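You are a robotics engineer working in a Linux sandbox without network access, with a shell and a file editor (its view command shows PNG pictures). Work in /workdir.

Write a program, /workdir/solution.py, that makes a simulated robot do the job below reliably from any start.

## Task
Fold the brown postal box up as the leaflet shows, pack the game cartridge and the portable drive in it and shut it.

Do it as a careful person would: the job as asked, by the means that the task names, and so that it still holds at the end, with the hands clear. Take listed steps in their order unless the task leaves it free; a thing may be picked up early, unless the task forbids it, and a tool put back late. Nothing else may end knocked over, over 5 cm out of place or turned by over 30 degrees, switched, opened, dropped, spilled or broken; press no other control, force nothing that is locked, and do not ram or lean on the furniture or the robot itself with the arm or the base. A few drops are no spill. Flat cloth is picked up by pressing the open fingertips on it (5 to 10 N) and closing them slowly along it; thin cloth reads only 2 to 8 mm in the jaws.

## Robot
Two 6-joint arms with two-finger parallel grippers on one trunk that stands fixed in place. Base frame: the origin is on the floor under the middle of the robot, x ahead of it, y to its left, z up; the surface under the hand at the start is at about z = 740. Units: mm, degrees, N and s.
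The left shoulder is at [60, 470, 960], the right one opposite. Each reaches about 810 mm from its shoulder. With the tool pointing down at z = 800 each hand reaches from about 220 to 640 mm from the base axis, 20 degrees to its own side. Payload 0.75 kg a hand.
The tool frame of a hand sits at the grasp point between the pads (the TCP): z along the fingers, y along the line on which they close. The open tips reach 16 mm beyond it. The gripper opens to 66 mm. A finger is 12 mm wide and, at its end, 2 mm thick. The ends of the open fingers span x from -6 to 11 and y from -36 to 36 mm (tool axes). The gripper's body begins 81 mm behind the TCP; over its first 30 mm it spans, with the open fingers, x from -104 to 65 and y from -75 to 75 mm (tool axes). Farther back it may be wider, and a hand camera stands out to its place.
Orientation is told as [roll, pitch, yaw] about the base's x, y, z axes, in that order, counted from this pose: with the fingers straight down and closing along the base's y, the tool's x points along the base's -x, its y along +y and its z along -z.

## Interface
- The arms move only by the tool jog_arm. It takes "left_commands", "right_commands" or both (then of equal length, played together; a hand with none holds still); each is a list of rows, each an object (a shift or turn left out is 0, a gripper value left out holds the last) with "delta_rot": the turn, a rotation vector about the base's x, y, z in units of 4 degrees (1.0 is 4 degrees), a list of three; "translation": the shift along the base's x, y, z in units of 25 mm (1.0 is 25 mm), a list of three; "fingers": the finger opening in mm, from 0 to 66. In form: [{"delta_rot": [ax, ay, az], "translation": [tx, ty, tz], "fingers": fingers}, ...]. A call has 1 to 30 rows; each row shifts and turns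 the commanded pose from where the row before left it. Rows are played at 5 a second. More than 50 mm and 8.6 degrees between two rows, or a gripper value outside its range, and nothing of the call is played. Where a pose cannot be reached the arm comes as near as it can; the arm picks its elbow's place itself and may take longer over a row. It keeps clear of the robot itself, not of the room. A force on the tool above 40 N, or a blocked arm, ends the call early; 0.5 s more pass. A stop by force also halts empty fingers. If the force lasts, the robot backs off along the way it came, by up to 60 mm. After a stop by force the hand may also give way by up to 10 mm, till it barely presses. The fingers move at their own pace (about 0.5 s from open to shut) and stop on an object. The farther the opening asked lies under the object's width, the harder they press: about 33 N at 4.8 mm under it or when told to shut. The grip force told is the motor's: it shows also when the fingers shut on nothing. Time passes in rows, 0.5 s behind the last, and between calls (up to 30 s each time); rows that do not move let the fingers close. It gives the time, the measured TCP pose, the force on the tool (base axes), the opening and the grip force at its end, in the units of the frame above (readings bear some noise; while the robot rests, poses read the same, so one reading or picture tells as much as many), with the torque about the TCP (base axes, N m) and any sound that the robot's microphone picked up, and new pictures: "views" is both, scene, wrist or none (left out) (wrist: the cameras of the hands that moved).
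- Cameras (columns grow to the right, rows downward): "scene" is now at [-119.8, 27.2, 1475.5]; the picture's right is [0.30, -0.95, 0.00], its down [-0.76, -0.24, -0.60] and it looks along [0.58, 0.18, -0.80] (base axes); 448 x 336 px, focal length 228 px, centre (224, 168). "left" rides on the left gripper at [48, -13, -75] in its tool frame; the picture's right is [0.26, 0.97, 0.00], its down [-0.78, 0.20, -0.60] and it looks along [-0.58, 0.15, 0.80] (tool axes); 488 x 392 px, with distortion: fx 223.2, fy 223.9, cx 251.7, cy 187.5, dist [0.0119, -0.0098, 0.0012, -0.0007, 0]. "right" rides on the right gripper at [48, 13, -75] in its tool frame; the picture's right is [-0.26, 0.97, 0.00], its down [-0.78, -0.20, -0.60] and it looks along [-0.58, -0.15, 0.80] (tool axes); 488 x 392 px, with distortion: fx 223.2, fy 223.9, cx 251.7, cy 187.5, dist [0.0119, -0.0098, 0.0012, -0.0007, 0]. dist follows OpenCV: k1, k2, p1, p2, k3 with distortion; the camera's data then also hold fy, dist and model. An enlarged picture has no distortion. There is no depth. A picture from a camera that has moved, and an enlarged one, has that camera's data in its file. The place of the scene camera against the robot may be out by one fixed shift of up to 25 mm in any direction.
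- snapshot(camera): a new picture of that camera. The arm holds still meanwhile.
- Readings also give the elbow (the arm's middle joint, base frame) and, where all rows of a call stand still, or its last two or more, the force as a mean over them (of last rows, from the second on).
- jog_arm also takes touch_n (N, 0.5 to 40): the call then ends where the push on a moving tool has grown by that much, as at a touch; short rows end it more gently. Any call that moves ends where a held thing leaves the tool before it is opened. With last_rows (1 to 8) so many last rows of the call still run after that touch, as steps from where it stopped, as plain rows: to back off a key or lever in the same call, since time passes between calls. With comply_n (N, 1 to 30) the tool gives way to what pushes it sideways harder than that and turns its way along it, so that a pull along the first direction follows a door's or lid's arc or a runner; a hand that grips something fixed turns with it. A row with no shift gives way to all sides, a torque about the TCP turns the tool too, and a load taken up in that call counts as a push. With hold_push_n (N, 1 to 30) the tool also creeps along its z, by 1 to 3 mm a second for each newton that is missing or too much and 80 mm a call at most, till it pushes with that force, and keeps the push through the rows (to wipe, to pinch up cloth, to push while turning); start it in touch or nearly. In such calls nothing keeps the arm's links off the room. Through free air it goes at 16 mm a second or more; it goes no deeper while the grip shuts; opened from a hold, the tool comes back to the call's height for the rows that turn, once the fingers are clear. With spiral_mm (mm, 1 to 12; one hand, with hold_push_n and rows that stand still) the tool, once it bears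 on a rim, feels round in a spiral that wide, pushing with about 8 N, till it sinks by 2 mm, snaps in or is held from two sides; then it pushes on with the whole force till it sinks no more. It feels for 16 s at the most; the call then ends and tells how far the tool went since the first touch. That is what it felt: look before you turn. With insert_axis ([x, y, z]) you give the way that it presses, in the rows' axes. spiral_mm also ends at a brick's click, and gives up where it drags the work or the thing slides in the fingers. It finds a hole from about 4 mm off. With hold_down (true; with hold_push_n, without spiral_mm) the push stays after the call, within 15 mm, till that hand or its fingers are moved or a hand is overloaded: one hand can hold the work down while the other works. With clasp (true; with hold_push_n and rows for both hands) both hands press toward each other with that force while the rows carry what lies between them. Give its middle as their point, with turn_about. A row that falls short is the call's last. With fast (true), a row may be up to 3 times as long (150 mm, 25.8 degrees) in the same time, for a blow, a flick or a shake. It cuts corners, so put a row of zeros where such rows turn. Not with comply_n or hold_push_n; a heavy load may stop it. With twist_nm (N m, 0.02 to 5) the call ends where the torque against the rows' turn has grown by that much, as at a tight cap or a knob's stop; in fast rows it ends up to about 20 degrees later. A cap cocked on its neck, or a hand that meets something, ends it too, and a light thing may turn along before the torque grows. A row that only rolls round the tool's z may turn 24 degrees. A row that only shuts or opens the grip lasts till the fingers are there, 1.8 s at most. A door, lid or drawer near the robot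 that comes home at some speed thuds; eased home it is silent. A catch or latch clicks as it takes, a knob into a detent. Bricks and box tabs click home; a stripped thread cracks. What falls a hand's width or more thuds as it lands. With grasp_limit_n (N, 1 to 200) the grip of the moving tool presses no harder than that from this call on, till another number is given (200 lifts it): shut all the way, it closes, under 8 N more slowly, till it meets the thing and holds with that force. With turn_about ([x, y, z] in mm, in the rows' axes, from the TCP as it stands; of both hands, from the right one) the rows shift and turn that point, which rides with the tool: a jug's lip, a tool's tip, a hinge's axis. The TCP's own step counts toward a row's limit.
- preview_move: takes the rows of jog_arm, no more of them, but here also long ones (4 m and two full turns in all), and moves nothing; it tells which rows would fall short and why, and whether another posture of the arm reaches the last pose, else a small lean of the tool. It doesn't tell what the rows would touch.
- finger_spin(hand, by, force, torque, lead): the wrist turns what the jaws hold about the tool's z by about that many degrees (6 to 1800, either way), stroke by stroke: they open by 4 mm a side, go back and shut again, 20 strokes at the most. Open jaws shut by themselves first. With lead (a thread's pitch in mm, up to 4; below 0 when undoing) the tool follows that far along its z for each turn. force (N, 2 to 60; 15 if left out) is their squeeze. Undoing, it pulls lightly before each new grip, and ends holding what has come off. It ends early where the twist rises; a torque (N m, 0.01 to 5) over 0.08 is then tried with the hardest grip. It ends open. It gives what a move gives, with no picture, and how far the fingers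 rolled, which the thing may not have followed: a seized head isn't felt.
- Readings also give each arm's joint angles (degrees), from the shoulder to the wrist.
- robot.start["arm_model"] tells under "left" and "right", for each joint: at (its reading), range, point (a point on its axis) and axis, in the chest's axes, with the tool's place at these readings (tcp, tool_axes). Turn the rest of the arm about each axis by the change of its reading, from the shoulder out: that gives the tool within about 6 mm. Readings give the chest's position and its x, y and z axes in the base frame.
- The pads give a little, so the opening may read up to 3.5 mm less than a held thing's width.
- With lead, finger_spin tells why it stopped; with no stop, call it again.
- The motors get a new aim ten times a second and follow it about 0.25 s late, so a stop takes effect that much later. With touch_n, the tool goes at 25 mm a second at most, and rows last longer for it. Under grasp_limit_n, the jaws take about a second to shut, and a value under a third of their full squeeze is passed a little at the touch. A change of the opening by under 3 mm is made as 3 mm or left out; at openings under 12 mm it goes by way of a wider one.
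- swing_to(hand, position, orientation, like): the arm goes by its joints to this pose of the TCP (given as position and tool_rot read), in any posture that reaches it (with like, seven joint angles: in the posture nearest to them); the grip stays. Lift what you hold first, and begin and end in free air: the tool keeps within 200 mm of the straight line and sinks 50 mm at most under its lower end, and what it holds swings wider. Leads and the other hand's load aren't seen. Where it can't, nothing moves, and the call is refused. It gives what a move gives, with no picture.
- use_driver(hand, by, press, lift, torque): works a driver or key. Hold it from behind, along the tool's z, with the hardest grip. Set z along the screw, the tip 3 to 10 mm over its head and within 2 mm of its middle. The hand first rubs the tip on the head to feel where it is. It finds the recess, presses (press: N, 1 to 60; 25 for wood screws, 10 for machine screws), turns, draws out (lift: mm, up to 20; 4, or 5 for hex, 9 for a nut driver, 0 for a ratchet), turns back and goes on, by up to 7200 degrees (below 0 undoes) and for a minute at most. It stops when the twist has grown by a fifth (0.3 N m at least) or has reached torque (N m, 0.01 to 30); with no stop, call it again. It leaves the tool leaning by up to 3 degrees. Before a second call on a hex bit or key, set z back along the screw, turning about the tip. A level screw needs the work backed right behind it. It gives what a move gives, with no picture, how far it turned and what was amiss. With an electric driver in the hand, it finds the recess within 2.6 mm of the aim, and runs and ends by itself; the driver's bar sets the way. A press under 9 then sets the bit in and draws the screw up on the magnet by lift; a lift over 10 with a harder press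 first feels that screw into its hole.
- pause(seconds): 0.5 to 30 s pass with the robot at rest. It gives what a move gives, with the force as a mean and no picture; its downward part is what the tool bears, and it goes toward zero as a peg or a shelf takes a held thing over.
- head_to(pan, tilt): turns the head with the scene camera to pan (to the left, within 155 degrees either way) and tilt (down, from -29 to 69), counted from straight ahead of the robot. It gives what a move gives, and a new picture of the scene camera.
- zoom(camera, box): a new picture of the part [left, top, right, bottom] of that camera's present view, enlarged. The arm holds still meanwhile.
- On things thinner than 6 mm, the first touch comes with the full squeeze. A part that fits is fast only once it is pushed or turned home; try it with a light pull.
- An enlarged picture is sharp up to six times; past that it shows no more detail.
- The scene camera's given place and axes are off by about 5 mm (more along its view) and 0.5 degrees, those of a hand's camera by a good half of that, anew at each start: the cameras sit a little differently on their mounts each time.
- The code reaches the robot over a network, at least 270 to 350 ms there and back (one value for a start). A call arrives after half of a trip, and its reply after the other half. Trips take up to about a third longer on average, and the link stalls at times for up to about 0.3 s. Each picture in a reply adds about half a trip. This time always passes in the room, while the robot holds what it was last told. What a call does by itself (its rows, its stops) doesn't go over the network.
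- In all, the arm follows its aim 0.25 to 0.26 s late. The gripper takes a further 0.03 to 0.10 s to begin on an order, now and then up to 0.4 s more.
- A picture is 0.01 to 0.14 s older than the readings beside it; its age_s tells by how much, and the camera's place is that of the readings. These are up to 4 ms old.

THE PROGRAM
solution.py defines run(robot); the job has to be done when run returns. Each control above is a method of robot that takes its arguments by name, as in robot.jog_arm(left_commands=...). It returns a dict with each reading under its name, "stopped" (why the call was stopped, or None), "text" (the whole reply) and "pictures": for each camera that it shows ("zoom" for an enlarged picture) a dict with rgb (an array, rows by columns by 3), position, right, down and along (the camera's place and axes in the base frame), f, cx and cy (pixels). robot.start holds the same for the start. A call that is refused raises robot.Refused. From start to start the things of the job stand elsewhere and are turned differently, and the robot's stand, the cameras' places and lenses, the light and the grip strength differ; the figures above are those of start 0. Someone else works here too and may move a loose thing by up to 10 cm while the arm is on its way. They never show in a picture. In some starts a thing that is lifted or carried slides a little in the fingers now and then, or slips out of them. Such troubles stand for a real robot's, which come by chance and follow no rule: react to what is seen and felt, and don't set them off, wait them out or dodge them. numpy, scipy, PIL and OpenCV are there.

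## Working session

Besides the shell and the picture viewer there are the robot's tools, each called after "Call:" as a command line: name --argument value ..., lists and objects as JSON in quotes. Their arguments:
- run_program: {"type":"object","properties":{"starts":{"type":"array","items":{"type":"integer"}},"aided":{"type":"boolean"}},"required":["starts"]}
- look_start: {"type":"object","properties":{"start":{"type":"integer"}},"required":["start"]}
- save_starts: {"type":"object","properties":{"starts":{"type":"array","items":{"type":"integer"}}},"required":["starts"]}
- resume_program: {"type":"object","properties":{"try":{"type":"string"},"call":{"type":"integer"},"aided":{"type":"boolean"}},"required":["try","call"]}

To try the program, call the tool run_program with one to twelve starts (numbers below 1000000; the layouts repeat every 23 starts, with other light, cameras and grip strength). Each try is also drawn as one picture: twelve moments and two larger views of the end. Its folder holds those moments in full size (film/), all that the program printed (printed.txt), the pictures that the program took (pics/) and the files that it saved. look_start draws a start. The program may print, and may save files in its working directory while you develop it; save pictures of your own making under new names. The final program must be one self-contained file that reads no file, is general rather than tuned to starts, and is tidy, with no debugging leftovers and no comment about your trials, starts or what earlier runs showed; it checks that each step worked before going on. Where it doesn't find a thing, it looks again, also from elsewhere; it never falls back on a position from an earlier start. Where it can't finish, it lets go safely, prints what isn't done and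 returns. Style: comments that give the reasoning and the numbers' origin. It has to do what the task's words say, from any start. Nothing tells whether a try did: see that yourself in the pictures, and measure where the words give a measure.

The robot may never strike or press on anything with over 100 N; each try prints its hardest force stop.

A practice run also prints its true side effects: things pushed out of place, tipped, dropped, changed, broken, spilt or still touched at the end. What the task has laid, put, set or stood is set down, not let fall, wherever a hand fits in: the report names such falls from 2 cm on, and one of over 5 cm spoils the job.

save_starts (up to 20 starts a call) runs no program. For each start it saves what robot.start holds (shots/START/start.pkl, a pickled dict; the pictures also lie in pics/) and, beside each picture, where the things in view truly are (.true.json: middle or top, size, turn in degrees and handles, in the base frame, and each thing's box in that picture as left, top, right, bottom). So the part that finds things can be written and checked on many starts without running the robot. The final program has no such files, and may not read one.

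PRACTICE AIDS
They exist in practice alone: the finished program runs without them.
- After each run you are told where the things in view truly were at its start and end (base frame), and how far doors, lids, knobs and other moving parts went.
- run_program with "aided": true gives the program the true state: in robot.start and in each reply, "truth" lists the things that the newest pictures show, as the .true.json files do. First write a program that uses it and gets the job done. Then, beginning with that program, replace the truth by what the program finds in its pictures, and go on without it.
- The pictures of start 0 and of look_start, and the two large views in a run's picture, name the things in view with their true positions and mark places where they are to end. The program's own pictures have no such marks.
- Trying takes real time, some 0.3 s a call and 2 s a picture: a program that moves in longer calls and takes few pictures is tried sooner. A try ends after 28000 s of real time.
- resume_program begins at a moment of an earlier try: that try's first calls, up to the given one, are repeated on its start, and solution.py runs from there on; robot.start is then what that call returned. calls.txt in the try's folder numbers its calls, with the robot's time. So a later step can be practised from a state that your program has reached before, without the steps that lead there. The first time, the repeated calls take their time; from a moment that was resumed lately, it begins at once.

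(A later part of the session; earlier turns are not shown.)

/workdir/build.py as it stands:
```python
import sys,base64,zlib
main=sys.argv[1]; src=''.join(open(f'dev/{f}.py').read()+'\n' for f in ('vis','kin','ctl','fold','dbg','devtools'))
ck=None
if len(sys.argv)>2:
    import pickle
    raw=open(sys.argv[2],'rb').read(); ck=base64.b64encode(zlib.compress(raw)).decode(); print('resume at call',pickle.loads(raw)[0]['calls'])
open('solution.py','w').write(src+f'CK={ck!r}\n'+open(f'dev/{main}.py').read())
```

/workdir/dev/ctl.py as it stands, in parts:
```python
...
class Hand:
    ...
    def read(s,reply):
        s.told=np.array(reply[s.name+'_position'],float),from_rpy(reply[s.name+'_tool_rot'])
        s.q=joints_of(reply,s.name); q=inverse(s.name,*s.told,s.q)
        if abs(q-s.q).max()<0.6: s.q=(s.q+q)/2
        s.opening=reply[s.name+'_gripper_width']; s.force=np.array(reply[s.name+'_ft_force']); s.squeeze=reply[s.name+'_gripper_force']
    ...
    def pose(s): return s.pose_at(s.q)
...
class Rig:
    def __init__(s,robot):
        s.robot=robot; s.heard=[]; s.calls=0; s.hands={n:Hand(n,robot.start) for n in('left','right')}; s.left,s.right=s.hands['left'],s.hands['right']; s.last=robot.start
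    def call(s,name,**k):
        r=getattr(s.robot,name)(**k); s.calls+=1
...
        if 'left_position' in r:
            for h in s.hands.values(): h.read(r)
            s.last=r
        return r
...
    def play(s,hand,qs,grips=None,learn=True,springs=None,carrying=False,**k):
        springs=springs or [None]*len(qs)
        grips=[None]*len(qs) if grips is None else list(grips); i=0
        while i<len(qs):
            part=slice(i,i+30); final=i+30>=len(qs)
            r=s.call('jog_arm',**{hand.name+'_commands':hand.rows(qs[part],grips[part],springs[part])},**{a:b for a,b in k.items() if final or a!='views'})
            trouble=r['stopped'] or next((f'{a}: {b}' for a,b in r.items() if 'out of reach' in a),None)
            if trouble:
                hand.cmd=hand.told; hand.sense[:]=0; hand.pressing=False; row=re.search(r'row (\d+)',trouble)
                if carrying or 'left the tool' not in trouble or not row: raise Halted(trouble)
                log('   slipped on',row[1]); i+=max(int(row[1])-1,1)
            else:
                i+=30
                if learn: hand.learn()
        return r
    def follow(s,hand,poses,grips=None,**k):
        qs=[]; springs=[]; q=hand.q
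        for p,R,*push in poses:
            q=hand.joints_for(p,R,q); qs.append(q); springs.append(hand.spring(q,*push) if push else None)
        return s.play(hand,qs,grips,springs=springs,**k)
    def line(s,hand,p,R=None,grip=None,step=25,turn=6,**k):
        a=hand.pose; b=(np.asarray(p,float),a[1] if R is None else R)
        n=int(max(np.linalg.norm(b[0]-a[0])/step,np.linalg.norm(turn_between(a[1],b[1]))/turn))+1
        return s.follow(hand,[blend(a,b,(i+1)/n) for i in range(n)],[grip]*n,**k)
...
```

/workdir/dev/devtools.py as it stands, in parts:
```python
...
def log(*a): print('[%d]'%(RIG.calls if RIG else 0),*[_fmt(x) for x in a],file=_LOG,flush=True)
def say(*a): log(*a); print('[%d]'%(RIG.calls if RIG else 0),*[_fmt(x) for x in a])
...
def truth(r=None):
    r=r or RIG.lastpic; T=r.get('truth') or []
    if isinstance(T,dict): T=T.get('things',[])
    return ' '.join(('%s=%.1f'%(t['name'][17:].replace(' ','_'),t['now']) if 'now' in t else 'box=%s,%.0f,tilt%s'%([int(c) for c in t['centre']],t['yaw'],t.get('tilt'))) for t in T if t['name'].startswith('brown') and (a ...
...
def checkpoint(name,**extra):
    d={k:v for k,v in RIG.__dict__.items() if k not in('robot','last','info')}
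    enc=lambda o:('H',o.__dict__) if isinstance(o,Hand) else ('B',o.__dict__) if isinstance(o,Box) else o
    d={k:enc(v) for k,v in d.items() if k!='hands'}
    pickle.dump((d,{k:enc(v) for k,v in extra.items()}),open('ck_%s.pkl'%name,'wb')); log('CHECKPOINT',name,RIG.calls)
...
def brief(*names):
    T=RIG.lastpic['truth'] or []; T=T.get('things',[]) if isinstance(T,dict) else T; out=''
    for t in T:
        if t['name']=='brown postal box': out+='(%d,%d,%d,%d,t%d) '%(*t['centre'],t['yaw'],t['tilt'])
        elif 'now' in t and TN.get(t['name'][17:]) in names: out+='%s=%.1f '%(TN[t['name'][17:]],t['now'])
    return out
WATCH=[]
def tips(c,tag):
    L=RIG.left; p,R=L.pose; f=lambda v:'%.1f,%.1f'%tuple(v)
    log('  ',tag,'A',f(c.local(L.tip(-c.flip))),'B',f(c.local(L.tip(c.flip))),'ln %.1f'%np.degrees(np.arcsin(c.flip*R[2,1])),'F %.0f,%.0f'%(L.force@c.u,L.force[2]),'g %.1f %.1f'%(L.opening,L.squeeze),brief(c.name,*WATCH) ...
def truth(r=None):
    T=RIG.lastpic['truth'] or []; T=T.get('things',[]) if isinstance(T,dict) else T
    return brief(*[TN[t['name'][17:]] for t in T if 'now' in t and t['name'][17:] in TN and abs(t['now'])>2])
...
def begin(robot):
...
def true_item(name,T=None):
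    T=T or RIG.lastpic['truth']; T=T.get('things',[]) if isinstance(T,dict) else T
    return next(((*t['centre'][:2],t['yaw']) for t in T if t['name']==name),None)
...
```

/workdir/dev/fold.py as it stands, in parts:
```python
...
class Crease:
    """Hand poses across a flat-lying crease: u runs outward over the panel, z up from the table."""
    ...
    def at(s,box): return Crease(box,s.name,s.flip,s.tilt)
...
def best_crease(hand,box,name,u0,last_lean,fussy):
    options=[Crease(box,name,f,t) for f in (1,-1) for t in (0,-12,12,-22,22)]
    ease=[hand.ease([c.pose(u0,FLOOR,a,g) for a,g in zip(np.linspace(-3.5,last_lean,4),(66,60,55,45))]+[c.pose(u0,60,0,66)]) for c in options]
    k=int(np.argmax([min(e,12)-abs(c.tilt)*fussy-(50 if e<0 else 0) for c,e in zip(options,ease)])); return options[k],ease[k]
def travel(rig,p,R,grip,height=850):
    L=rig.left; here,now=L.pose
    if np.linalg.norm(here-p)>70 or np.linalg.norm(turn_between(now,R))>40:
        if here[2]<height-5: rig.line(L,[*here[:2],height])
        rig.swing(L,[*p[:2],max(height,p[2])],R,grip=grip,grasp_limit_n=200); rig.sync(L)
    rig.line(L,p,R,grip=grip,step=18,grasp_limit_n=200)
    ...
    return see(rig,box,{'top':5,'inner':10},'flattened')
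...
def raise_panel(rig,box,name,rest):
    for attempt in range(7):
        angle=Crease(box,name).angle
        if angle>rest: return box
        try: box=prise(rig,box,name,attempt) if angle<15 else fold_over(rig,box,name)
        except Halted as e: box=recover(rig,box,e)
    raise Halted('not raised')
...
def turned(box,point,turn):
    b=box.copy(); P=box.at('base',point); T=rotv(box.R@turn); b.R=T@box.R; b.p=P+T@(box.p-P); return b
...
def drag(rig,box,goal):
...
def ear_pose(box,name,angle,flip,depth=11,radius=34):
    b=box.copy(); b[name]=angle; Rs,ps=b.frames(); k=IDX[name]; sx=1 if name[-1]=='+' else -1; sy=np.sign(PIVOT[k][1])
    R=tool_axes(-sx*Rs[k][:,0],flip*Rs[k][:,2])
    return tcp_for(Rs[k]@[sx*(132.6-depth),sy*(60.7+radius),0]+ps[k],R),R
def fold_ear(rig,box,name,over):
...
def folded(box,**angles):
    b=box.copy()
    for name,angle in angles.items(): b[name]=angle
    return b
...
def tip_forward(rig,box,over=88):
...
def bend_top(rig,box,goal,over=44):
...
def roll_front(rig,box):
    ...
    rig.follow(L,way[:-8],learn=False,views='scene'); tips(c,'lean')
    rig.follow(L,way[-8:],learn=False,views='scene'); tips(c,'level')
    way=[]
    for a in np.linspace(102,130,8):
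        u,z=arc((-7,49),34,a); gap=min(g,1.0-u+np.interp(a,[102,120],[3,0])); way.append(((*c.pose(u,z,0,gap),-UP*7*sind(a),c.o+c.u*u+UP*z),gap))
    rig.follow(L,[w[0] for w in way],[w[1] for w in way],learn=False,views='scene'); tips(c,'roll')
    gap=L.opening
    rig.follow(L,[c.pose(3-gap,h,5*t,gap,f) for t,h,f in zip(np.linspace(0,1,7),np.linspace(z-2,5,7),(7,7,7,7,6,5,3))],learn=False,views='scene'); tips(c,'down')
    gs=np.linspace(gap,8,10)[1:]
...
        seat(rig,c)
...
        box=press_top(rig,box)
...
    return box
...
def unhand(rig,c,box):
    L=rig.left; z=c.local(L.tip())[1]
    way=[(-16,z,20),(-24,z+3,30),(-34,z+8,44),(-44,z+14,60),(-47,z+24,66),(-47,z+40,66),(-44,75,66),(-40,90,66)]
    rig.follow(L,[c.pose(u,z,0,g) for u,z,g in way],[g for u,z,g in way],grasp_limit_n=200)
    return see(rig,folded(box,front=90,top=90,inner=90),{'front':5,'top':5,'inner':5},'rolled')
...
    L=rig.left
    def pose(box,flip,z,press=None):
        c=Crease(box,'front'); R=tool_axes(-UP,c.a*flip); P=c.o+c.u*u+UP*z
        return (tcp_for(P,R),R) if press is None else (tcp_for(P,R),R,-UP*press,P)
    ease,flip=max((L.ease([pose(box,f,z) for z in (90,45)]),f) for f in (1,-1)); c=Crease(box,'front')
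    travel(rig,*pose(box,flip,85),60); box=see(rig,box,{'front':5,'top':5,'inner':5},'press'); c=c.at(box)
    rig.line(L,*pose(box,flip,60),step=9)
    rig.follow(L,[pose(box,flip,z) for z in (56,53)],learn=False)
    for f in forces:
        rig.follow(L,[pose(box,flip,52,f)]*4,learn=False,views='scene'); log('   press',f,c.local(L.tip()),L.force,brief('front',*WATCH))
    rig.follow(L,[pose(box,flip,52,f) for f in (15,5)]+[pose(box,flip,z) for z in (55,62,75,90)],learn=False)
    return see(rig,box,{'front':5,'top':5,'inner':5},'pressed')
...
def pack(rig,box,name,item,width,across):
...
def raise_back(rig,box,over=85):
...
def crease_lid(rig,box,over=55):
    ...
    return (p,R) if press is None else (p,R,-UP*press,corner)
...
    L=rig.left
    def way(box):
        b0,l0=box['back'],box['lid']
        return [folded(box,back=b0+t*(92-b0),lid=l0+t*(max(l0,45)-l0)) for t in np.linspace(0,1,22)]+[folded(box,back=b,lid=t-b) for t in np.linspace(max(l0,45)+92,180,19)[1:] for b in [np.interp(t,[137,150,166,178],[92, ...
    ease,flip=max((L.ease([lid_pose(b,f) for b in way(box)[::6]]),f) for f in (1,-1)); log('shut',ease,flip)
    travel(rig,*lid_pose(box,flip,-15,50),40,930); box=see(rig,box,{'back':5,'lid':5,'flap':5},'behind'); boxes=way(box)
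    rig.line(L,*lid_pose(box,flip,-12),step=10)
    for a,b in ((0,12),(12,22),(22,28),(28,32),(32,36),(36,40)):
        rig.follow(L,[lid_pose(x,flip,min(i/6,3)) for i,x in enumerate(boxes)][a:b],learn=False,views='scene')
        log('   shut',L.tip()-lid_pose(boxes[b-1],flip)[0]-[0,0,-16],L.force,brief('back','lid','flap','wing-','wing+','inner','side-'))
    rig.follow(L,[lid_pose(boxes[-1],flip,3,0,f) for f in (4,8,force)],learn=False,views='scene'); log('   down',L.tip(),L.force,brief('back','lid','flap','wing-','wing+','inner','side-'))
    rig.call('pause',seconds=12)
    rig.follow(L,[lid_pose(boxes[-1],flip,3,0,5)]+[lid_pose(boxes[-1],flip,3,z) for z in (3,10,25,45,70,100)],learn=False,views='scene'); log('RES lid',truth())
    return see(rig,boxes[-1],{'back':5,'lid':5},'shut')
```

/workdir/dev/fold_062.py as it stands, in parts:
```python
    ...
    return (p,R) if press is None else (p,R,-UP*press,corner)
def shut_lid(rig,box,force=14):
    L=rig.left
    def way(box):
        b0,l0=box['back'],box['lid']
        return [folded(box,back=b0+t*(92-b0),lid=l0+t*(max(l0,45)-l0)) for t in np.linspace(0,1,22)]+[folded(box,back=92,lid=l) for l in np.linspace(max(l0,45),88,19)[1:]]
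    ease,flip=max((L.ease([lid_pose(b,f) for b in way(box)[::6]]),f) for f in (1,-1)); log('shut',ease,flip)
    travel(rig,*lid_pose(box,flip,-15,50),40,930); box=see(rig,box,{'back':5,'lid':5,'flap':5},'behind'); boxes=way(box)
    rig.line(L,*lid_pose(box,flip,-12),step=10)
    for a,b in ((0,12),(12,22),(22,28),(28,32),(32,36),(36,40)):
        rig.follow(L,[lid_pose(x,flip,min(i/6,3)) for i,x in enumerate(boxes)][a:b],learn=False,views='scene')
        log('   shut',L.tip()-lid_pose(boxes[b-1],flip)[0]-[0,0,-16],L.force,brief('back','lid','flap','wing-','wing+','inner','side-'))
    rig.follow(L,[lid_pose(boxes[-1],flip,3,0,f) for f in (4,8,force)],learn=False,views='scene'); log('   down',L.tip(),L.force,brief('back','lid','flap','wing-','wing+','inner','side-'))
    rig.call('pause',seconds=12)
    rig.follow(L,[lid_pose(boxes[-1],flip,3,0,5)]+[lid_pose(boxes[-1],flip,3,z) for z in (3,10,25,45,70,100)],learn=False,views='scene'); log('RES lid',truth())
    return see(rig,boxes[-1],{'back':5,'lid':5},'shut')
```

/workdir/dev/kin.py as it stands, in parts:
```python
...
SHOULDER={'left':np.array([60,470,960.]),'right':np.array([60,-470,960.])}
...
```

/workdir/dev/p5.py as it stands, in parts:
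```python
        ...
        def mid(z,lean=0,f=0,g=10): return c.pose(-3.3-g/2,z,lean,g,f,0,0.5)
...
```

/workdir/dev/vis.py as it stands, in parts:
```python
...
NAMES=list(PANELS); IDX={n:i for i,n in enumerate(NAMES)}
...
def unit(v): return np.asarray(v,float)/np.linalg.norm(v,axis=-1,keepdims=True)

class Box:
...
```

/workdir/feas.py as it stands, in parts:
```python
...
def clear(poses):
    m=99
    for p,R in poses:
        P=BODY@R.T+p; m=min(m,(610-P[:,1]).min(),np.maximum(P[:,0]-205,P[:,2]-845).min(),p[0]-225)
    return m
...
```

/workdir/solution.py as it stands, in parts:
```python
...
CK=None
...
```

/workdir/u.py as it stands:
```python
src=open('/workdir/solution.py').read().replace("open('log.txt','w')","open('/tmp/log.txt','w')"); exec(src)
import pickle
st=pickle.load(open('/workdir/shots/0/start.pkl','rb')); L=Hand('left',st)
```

```bash
cd /workdir && d=$(ls -d runs/06* | tail -1) && echo $d && grep TEXT $d/log.txt | cut -c1-330 | head -12; sed -n '/ down A/,$p' $d/log.txt | grep -v TEXT | sed -e 's/[a-z]* ear.=[0-9.-]* //g' | cut -c1-220
```

```text
runs/066_start16
[150] TEXT left joints allow a turn about the tool's z of: [70.0, -270.0] ['stopped', 'text', 'time', "left joints allow a turn about the tool's z of", 'head pan, tilt', 'truth', 'pictures']
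[157] TEXT taken ['stopped', 'text', 'taken', 'truth', 'pictures']
[212] TEXT 2.45 times; it has an f, cx and cy of its own ['stopped', 'text', '2.45 times; it has an f, cx and cy of its own', 'truth', 'pictures']
[227] TEXT heard: click, click ['stopped', 'text', 'time', "left joints allow a turn about the tool's z of", 'head pan, tilt', 'heard', 'truth', 'pictures']
[209]    down A -29.0,6.6 B 4.7,9.6 ln 5.1 F 3,6 g 33.8 3.0 (409,377,741,0,t0) inner=51.0 front=90.6 top=97.9 side+=90.5 side-=90.5 
[210]    in A -19.9,5.7 B 2.7,7.7 ln 5.0 F -3,6 g 22.7 5.4 (409,380,741,0,t0) inner=78.3 front=88.6 top=85.9 side+=88.9 side-=88.9 
[211]    in A -7.3,6.5 B 1.9,7.3 ln 5.1 F -4,7 g 9.2 13.5 (409,380,741,0,t0) inner=108.2 front=90.0 top=72.0 side+=88.4 side-=88.4 
[212]    squeeze A -6.8,6.5 B 1.9,7.2 ln 4.9 F -2,8 g 8.8 26.9 (409,380,741,0,t0) inner=108.1 front=90.4 top=72.1 side+=88.5 side-=88.5 
[215] see rolled 121 0.73 [409.6 378.6] 0.1 | T (409,379,742,0,t0) top=70.0 inner=108.1 front=89.7 side+=88.4 side-=88.4 
[215] CHECKPOINT rolled 215
[219]    lim 3 tab y -55.45 z 3.36 A -7.3,10.1 B 3.2,10.1 ln -0.1 F -3,4 g 10.5 7.9 (409,376,742,0,t0) inner=107.4 front=89.7 top=70.2 side+=88.4 side-=88.4 
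[220]    lim 5 tab y -57.47 z 2.95 A -6.4,9.8 B 2.6,9.8 ln 0.1 F 4,-3 g 9.0 4.0 (409,377,742,0,t0) inner=107.0 front=89.8 top=73.2 side+=88.5 side-=88.5 
[221]    lim 7 tab y -57.47 z 2.93 A -6.7,9.9 B 2.1,9.9 ln 0.1 F 3,-5 g 8.8 7.7 (408,377,742,0,t0) inner=106.9 front=89.8 top=73.3 side+=88.5 side-=88.5 
[222]    lim 10 tab y -57.47 z 2.93 A -6.7,9.9 B 1.9,9.9 ln 0.1 F 4,-4 g 8.6 10.3 (408,377,742,0,t0) inner=106.9 front=89.8 top=73.3 side+=88.5 side-=88.5 
[223]    lim 14 tab y -57.47 z 2.93 A -7.2,10.1 B 1.4,10.1 ln 0.1 F 4,-4 g 8.6 13.4 (407,378,742,0,t0) inner=106.9 front=89.8 top=73.3 side+=88.5 side-=88.5 
[224]    down lim 14 tab y -57.53 z 2.57 A -7.5,9.5 B 1.1,9.5 ln -0.2 F -2,14 g 8.6 13.7 (407,378,741,0,t0) inner=104.0 front=89.8 top=76.4 side+=88.6 side-=88.6 
[225]    down lim 27 tab y -57.50 z 2.43 A -7.1,9.2 B 1.3,9.2 ln 0.1 F -2,13 g 8.4 27.0 (407,378,742,0,t0) inner=102.8 front=89.8 top=77.6 side+=88.7 side-=88.7 
[226]    down lim 14 tab y -57.49 z 2.35 A -7.2,9.2 B 1.4,9.2 ln -0.1 F -1,14 g 8.6 14.5 (407,378,742,0,t0) inner=102.1 front=89.7 top=78.3 side+=88.7 side-=88.7 
[227]    down lim 10 tab y -57.45 z 2.15 A -7.3,9.1 B 1.5,9.1 ln 0.1 F -2,15 g 8.8 11.3 (407,378,742,0,t0) inner=100.3 front=89.6 top=80.1 side+=88.7 side-=88.7 
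[228]    down lim 7 tab y -57.45 z 2.14 A -7.5,8.6 B 1.3,8.6 ln -0.2 F 0,12 g 8.8 8.4 (407,378,742,0,t0) inner=100.2 front=89.6 top=80.2 side+=88.7 side-=88.7 
[229]    down lim 5 tab y -57.45 z 2.14 A -7.4,7.2 B 1.6,7.2 ln 0.1 F -0,9 g 9.0 5.8 (407,378,742,0,t0) front=89.6 inner=100.2 top=80.2 side+=88.7 side-=88.7 
[230]    down lim 3 tab y -57.45 z 2.14 A -7.7,6.0 B 1.5,6.0 ln 0.0 F 2,7 g 9.2 3.1 (407,378,742,0,t0) front=89.6 inner=100.2 top=80.2 side+=88.7 side-=88.7 
[231]    down lim 1 tab y -57.45 z 2.14 A -7.7,5.8 B 1.5,5.8 ln 0.0 F 1,7 g 9.2 3.3 (407,378,742,0,t0) front=89.6 inner=100.2 top=80.2 side+=88.7 side-=88.7 
[232]    open tab y -56.30 z 2.19 A -16.6,7.8 B 7.8,7.7 ln -0.2 F 2,-6 g 24.4 0.0 (407,378,742,0,t0) inner=99.0 front=89.5 top=80.0 side+=88.7 side-=88.7 
[234]    z 25 lim 7 tab y -57.44 z 2.11 A -7.6,24.3 B 1.2,24.3 ln 0.1 F 4,-0 g 8.8 12.4 (407,378,741,0,t0) top=80.4 inner=100.0 front=89.6 side+=88.7 side-=88.7 
[235]    z 25 lim 14 tab y -57.44 z 2.11 A -7.7,24.5 B 0.9,24.5 ln -0.1 F 2,-0 g 8.6 18.4 (407,378,742,0,t0) top=80.4 inner=100.0 front=89.6 side+=88.7 side-=88.7 
[236]    z 25 lim 40 tab y -57.44 z 2.11 A -8.1,24.7 B 0.5,24.6 ln -0.1 F 1,-1 g 8.6 19.1 (406,379,742,0,t0) top=80.4 inner=100.0 front=89.6 side+=88.7 side-=88.7 
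[237]    z 25 down tab y -57.44 z 2.11 A -8.6,23.7 B -0.0,23.7 ln -0.1 F -0,25 g 8.6 19.0 (407,379,742,0,t0) top=80.4 inner=100.0 front=89.6 side+=88.7 side-=88.7 
[238]    lean -12 tab y -57.44 z 2.11 A -4.0,24.0 B 4.5,22.4 ln -10.8 F -5,17 g 8.6 19.5 (407,378,753,0,t11) top=80.4 inner=100.0 front=89.6 side+=88.7 side-=88.7 
[239]    lean 12 tab y -57.49 z 1.99 A -8.8,22.2 B 1.7,24.2 ln 10.9 F 4,4 g 10.7 24.6 (407,379,742,-1,t0) top=80.6 inner=99.9 front=90.5 side+=88.8 side-=88.9 
[240]    lean 0 tab y -57.52 z 2.09 A -8.8,21.8 B -0.2,21.8 ln -0.3 F -4,12 g 8.6 19.0 (407,379,742,-1,t0) top=80.6 inner=99.9 front=89.6 side+=88.8 side-=88.9 
[241]    open tab y -56.29 z 2.15 A -14.6,24.8 B 8.9,24.7 ln -0.2 F -0,-6 g 23.5 0.0 (407,379,742,-1,t0) top=80.3 inner=98.7 front=89.5 side+=88.8 side-=88.9 
[243]    z 40 lim 7 tab y -56.29 z 2.15 A -7.7,39.5 B 1.7,39.5 ln -0.0 F 3,0 g 9.4 6.0 (407,378,742,-1,t0) top=80.3 inner=98.7 front=89.5 side+=88.8 side-=88.9 
[244]    z 40 lim 14 tab y -56.29 z 2.15 A -8.2,39.7 B 0.8,39.7 ln -0.2 F -1,-0 g 9.0 16.4 (405,379,742,-1,t0) top=80.3 inner=98.7 front=89.5 side+=88.8 side-=88.9 
[245]    z 40 lim 40 tab y -56.54 z 2.12 A -7.4,40.0 B 1.4,40.0 ln -0.0 F 3,0 g 8.8 16.7 (406,378,742,0,t0) top=80.5 inner=98.8 front=89.5 side+=88.8 side-=88.8 
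[246]    z 40 down tab y -57.42 z 1.97 A -7.3,38.1 B 1.3,38.1 ln 0.0 F -1,24 g 8.6 27.0 (406,378,742,0,t0) top=81.6 inner=98.8 front=89.6 side+=88.8 side-=88.8 
[247]    lean -12 tab y -57.42 z 1.97 A -0.1,38.4 B 8.4,36.8 ln -10.8 F -3,15 g 8.6 27.0 (406,376,753,0,t10) top=81.6 inner=98.8 front=89.6 side+=88.8 side-=88.8 
[248]    lean 12 tab y -57.47 z 1.84 A -8.6,36.5 B 1.3,38.4 ln 10.7 F 6,5 g 10.1 27.0 (406,379,741,-1,t0) top=81.8 inner=98.7 front=90.5 side+=88.9 side-=88.9 
[249]    lean 0 tab y -57.42 z 1.99 A -8.1,37.0 B 0.5,37.0 ln -0.2 F -3,12 g 8.6 27.0 (406,379,742,-1,t0) top=81.4 inner=99.0 front=89.6 side+=88.9 side-=88.9 
[250]    open tab y -56.36 z 2.06 A -14.0,39.4 B 9.5,39.4 ln -0.1 F -1,-6 g 23.5 0.0 (406,379,742,-1,t0) top=81.1 inner=98.0 front=89.5 side+=88.9 side-=88.9 
[257] peek (406,379,742,-1,t0) side+=88.9 top=81.1 inner=98.0 front=89.5 side-=88.9 
```

```bash
cd /workdir && python3 - <<'E'
s=open('dev/fold.py').read()
a=s.index("    gs=np.linspace(gap,8,10)[1:]"); b=s.index('def unhand')
s=s[:a]+'''    gs=np.linspace(gap,8,10)[1:]
    rig.follow(L,[c.pose(2-x,5,5,x,2) for x in np.r_[gs,8,8]],np.r_[gs-2,0,0],learn=False,views='scene',grasp_limit_n=200); tips(c,'in')
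    rig.heard.clear()
    for attempt in range(3):
        seat(rig,c)
        if attempt or rig.clicks(): break
    box=unhand(rig,c,box)
    for attempt in range(3):
        box=press_top(rig,box)
        if rig.clicks(): break
        c=c.at(box); travel(rig,*c.pose(-18.3,75,0,30),30); rig.line(L,*c.pose(-18.3,16,0,30),step=9); seat(rig,c); box=unhand(rig,c,box)
    log('RES latch',rig.clicks(),attempt,brief('front','top','inner'))
    return box
def seat(rig,c):
    L=rig.left; mid=lambda z,g,f=0:c.pose(-3.3-g/2,z,0,g,f,0,0.5)
    rig.follow(L,[mid(z,22) for z in (8,10,15,17)],[22]*4,learn=False,grasp_limit_n=200)
    rig.follow(L,[mid(17,10)]*6,[0]*6,learn=False,grasp_limit_n=9)
    for limit in (9,12,8):
        rig.follow(L,[mid(9,10,f) for f in (4,8)+(10,)*6],[0]*8,learn=False,views='scene',grasp_limit_n=limit); tips(c,'seat %d %d'%(limit,rig.clicks()))
        if rig.clicks()>1: break
'''+s[b:]
s=s.replace("def press_top(rig,box,forces=(6,12,18,24,28),u=-4.5):","def press_top(rig,box,forces=(10,20),u=-4.5):")
s=s.replace("""[folded(box,back=92,lid=l) for l in np.linspace(max(l0,45),88,19)[1:]]""","""[folded(box,back=b,lid=t-b) for t in np.linspace(max(l0,45)+92,180,19)[1:] for b in [np.interp(t,[137,150,166,178],[92,entry,entry,90])]]""").replace("def shut_lid(rig,box,force=14):","def shut_lid(rig,box,entry=86,force=10):")
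s=s.replace("""def raise_panel(""","""def facing(box,name):
    c=Crease(box,name); return np.degrees(np.arccos(c.u@unit((c.o-SHOULDER['left'])*[1,1,0])))
def prise_score(hand,box,name):
    c,ease=best_crease(hand,box,name,-6,45,0.6); psi=facing(box,name)
    return min(ease,12)-0.6*abs(c.tilt)-max(60-psi,0)-0.1*max(psi-146,0)
def raise_panel(""")
open('dev/fold.py','w').write(s)
s=open('dev/ctl.py').read()
s=s.replace("s.robot=robot; s.calls=0;","s.robot=robot; s.heard=[]; s.calls=0;").replace("""        if 'left_position' in r:
            for h""","""        if r.get('heard'): s.heard.append(str(r['heard']))
        if 'left_position' in r:
            for h""").replace("    def play(s,","    def clicks(s): return ' '.join(s.heard).count('click')\n    def play(s,")
open('dev/ctl.py','w').write(s)
E
cat > dev/p1.py <<'E'
LIMIT=2700
def run(robot):
    items={n:true_item(n,robot.start['truth']) for n in ('game cartridge','portable drive')} if not CK else None
    rig,ex=begin(robot); box=ex['box']; L=rig.left; variant=int(box.p[0]+box.p[1])%3
    try:
        names=sorted(('side-','side+'),key=lambda n:-prise_score(L,box,n)); log('RES first',names[0],[(round(prise_score(L,box,n)),round(facing(box,n))) for n in names])
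        box=raise_panel(rig,box,names[0],79)
        if prise_score(L,box,names[1])<9: box=drag(rig,box,Box(354,370,-108))
        box=raise_panel(rig,box,names[1],79); goal=Box(420,315,-29); box=drag(rig,box,goal)
        checkpoint('sides',box=box)
        for name in ('front ear-','back ear-','back ear+','front ear+'): box=fold_ear(rig,box,name,150 if name[0]=='f' else 160)
        box=drag(rig,box,goal); checkpoint('ears',box=box); WATCH[:]=['top','inner','side-','side+']
        box=tip_forward(rig,box); box=bend_top(rig,box,Box(410,338,0)); box=roll_front(rig,box)
        checkpoint('rolled',box=box,items=items); WATCH[:]=[]
        if box['front']<80: return
        box=drag(rig,box,Box(400,320,-40)); box=drag(rig,box,Box(360,340,-100))
        for name in ('wing-','wing+'): box=raise_panel(rig,box,name,74)
        box=drag(rig,box,Box(400,265,-10)); box=raise_panel(rig,box,'flap',88)
        box=drag(rig,box,Box(410,255,-6)); checkpoint('flaps',box=box,items=items)
        box=raise_back(rig,box); checkpoint('back',box=box,items=items)
        for (name,item),across in zip(sorted(items.items(),key=lambda x:np.hypot(x[1][0]-60,x[1][1]-470)),(-33,33)):
            box=pack(rig,box,name,item,54 if name[0]=='g' else 50,across)
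        checkpoint('packed',box=box)
        box=crease_lid(rig,box); checkpoint('lifted',box=box); log('RES variant',(83,86,89)[variant])
        box=shut_lid(rig,box,(83,86,89)[variant]); checkpoint('shut',box=box)
        rig.call('pause',seconds=20); rig.call('snapshot',camera='scene'); say('END',truth())
    except Halted as e: say('HALT',e)
E
python3 build.py p1 && cat > /tmp/t1.py <<'E'
exec(open('u.py').read())
import json
lay=[(408,292,-29),(311,251,-19),(459,327,29),(317,311,-112),(434,273,-91),(363,370,-36),(483,377,-54),(360,288,-62),(362,318,-62),(366,327,-30),(335,294,-73),(363,320,-76),(417,341,-91),(458,323,7),(392,243,12),(349,244,-87),(317,251,-84),(460,299,63),(433,377,-124),(385,303,-111),(403,299,0),(425,278,-80),(329,251,-56),(354,370,-108)]
for i,p in enumerate(lay):
    b=Box(*p); print(i,[(round(prise_score(L,b,n)),round(facing(b,n))) for n in ('side-','side+')],end='; ')
print()
for p in ((360,340,-100),(365,310,-92),(400,265,-10)):
    b=Box(*p); print(p,[(round(prise_score(L,b,n)),round(facing(b,n))) for n in ('wing-','wing+','flap')])
box=Box(420,315,-29)
for n in NAMES[1:7]: box[n]=90
print([round(L.ease([ear_pose(turned(box,(0,-64,0),[a,0,0]),n,90,f,37,28) for a in np.linspace(0,88,9)])) for n in ('back ear-','back ear+') for f in (1,-1)])
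E
python3 /tmp/t1.py
```

```text
0 [(0, 178), (-62, 2)]; 1 [(-23, 151), (-38, 18)]; 2 [(12, 121), (-7, 41)]; 3 [(12, 83), (-9, 65)]; 4 [(12, 105), (6, 54)]; 5 [(-2, 156), (-44, 14)]; 6 [(12, 130), (-13, 35)]; 7 [(5, 140), (-30, 25)]; 8 [(5, 134), (-27, 28)]; 9 [(-4, 173), (-60, 4)]; 10 [(5, 127), (-23, 32)]; 11 [(9, 117), (-10, 40)]; 12 [(12, 96), (12, 60)]; 13 [(12, 146), (-32, 23)]; 14 [(-6, 123), (-9, 39)]; 15 [(12, 119), (-9, 40)]; 16 [(7, 124), (-18, 35)]; 17 [(12, 82), (12, 75)]; 18 [(11, 59), (12, 97)]; 19 [(12, 83), (12, 71)]; 20 [(4, 146), (-33, 22)]; 21 [(12, 117), (-4, 44)]; 22 [(-2, 158), (-44, 14)]; 23 [(12, 75), (12, 74)]; 
(360, 340, -100) [(12, 89), (12, 73), (-62, 8)]
(365, 310, -92) [(12, 98), (11, 65), (-54, 15)]
(400, 265, -10) [(1, 172), (-57, 5), (5, 77)]
[-99, 14, -99, 12]
```

```bash
cd /workdir; ls; wc -l dev/*.py solution.py; cat dev/p1.py
```

```text
__pycache__
build.py
cal20.pkl
dev
feas.py
geo.py
last.sh
log.txt
mont.py
pics
runs
shots
solution.py
start0
t.py
tab.py
u.py
    41 dev/base.py
   147 dev/ctl.py
    13 dev/dbg.py
   101 dev/devtools.py
    24 dev/e1.py
    20 dev/e2.py
    22 dev/e3.py
   349 dev/fold.py
    97 dev/fold_045.py
   150 dev/fold_049.py
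   262 dev/fold_050.py
   284 dev/fold_052.py
   335 dev/fold_062.py
    70 dev/fold_old.py
    32 dev/kin.py
    27 dev/p1.py
    22 dev/p2.py
    40 dev/p3.py
    27 dev/p4.py
    41 dev/p5.py
    29 dev/u.py
   242 dev/vis.py
   918 solution.py
  3293 total
LIMIT=2700
def run(robot):
    items={n:true_item(n,robot.start['truth']) for n in ('game cartridge','portable drive')} if not CK else None
    rig,ex=begin(robot); box=ex['box']; L=rig.left; variant=int(box.p[0]+box.p[1])%3
    try:
        names=sorted(('side-','side+'),key=lambda n:-prise_score(L,box,n)); log('RES first',names[0],[(round(prise_score(L,box,n)),round(facing(box,n))) for n in names])
        box=raise_panel(rig,box,names[0],79)
        if prise_score(L,box,names[1])<9: box=drag(rig,box,Box(354,370,-108))
        box=raise_panel(rig,box,names[1],79); goal=Box(420,315,-29); box=drag(rig,box,goal)
        checkpoint('sides',box=box)
        for name in ('front ear-','back ear-','back ear+','front ear+'): box=fold_ear(rig,box,name,150 if name[0]=='f' else 160)
        box=drag(rig,box,goal); checkpoint('ears',box=box); WATCH[:]=['top','inner','side-','side+']
        box=tip_forward(rig,box); box=bend_top(rig,box,Box(410,338,0)); box=roll_front(rig,box)
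        checkpoint('rolled',box=box,items=items); WATCH[:]=[]
        if box['front']<80: return
        box=drag(rig,box,Box(400,320,-40)); box=drag(rig,box,Box(360,340,-100))
        for name in ('wing-','wing+'): box=raise_panel(rig,box,name,74)
        box=drag(rig,box,Box(400,265,-10)); box=raise_panel(rig,box,'flap',88)
        box=drag(rig,box,Box(410,255,-6)); checkpoint('flaps',box=box,items=items)
        box=raise_back(rig,box); checkpoint('back',box=box,items=items)
        for (name,item),across in zip(sorted(items.items(),key=lambda x:np.hypot(x[1][0]-60,x[1][1]-470)),(-33,33)):
            box=pack(rig,box,name,item,54 if name[0]=='g' else 50,across)
        checkpoint('packed',box=box)
        box=crease_lid(rig,box); checkpoint('lifted',box=box); log('RES variant',(83,86,89)[variant])
        box=shut_lid(rig,box,(83,86,89)[variant]); checkpoint('shut',box=box)
        rig.call('pause',seconds=20); rig.call('snapshot',camera='scene'); say('END',truth())
    except Halted as e: say('HALT',e)
```

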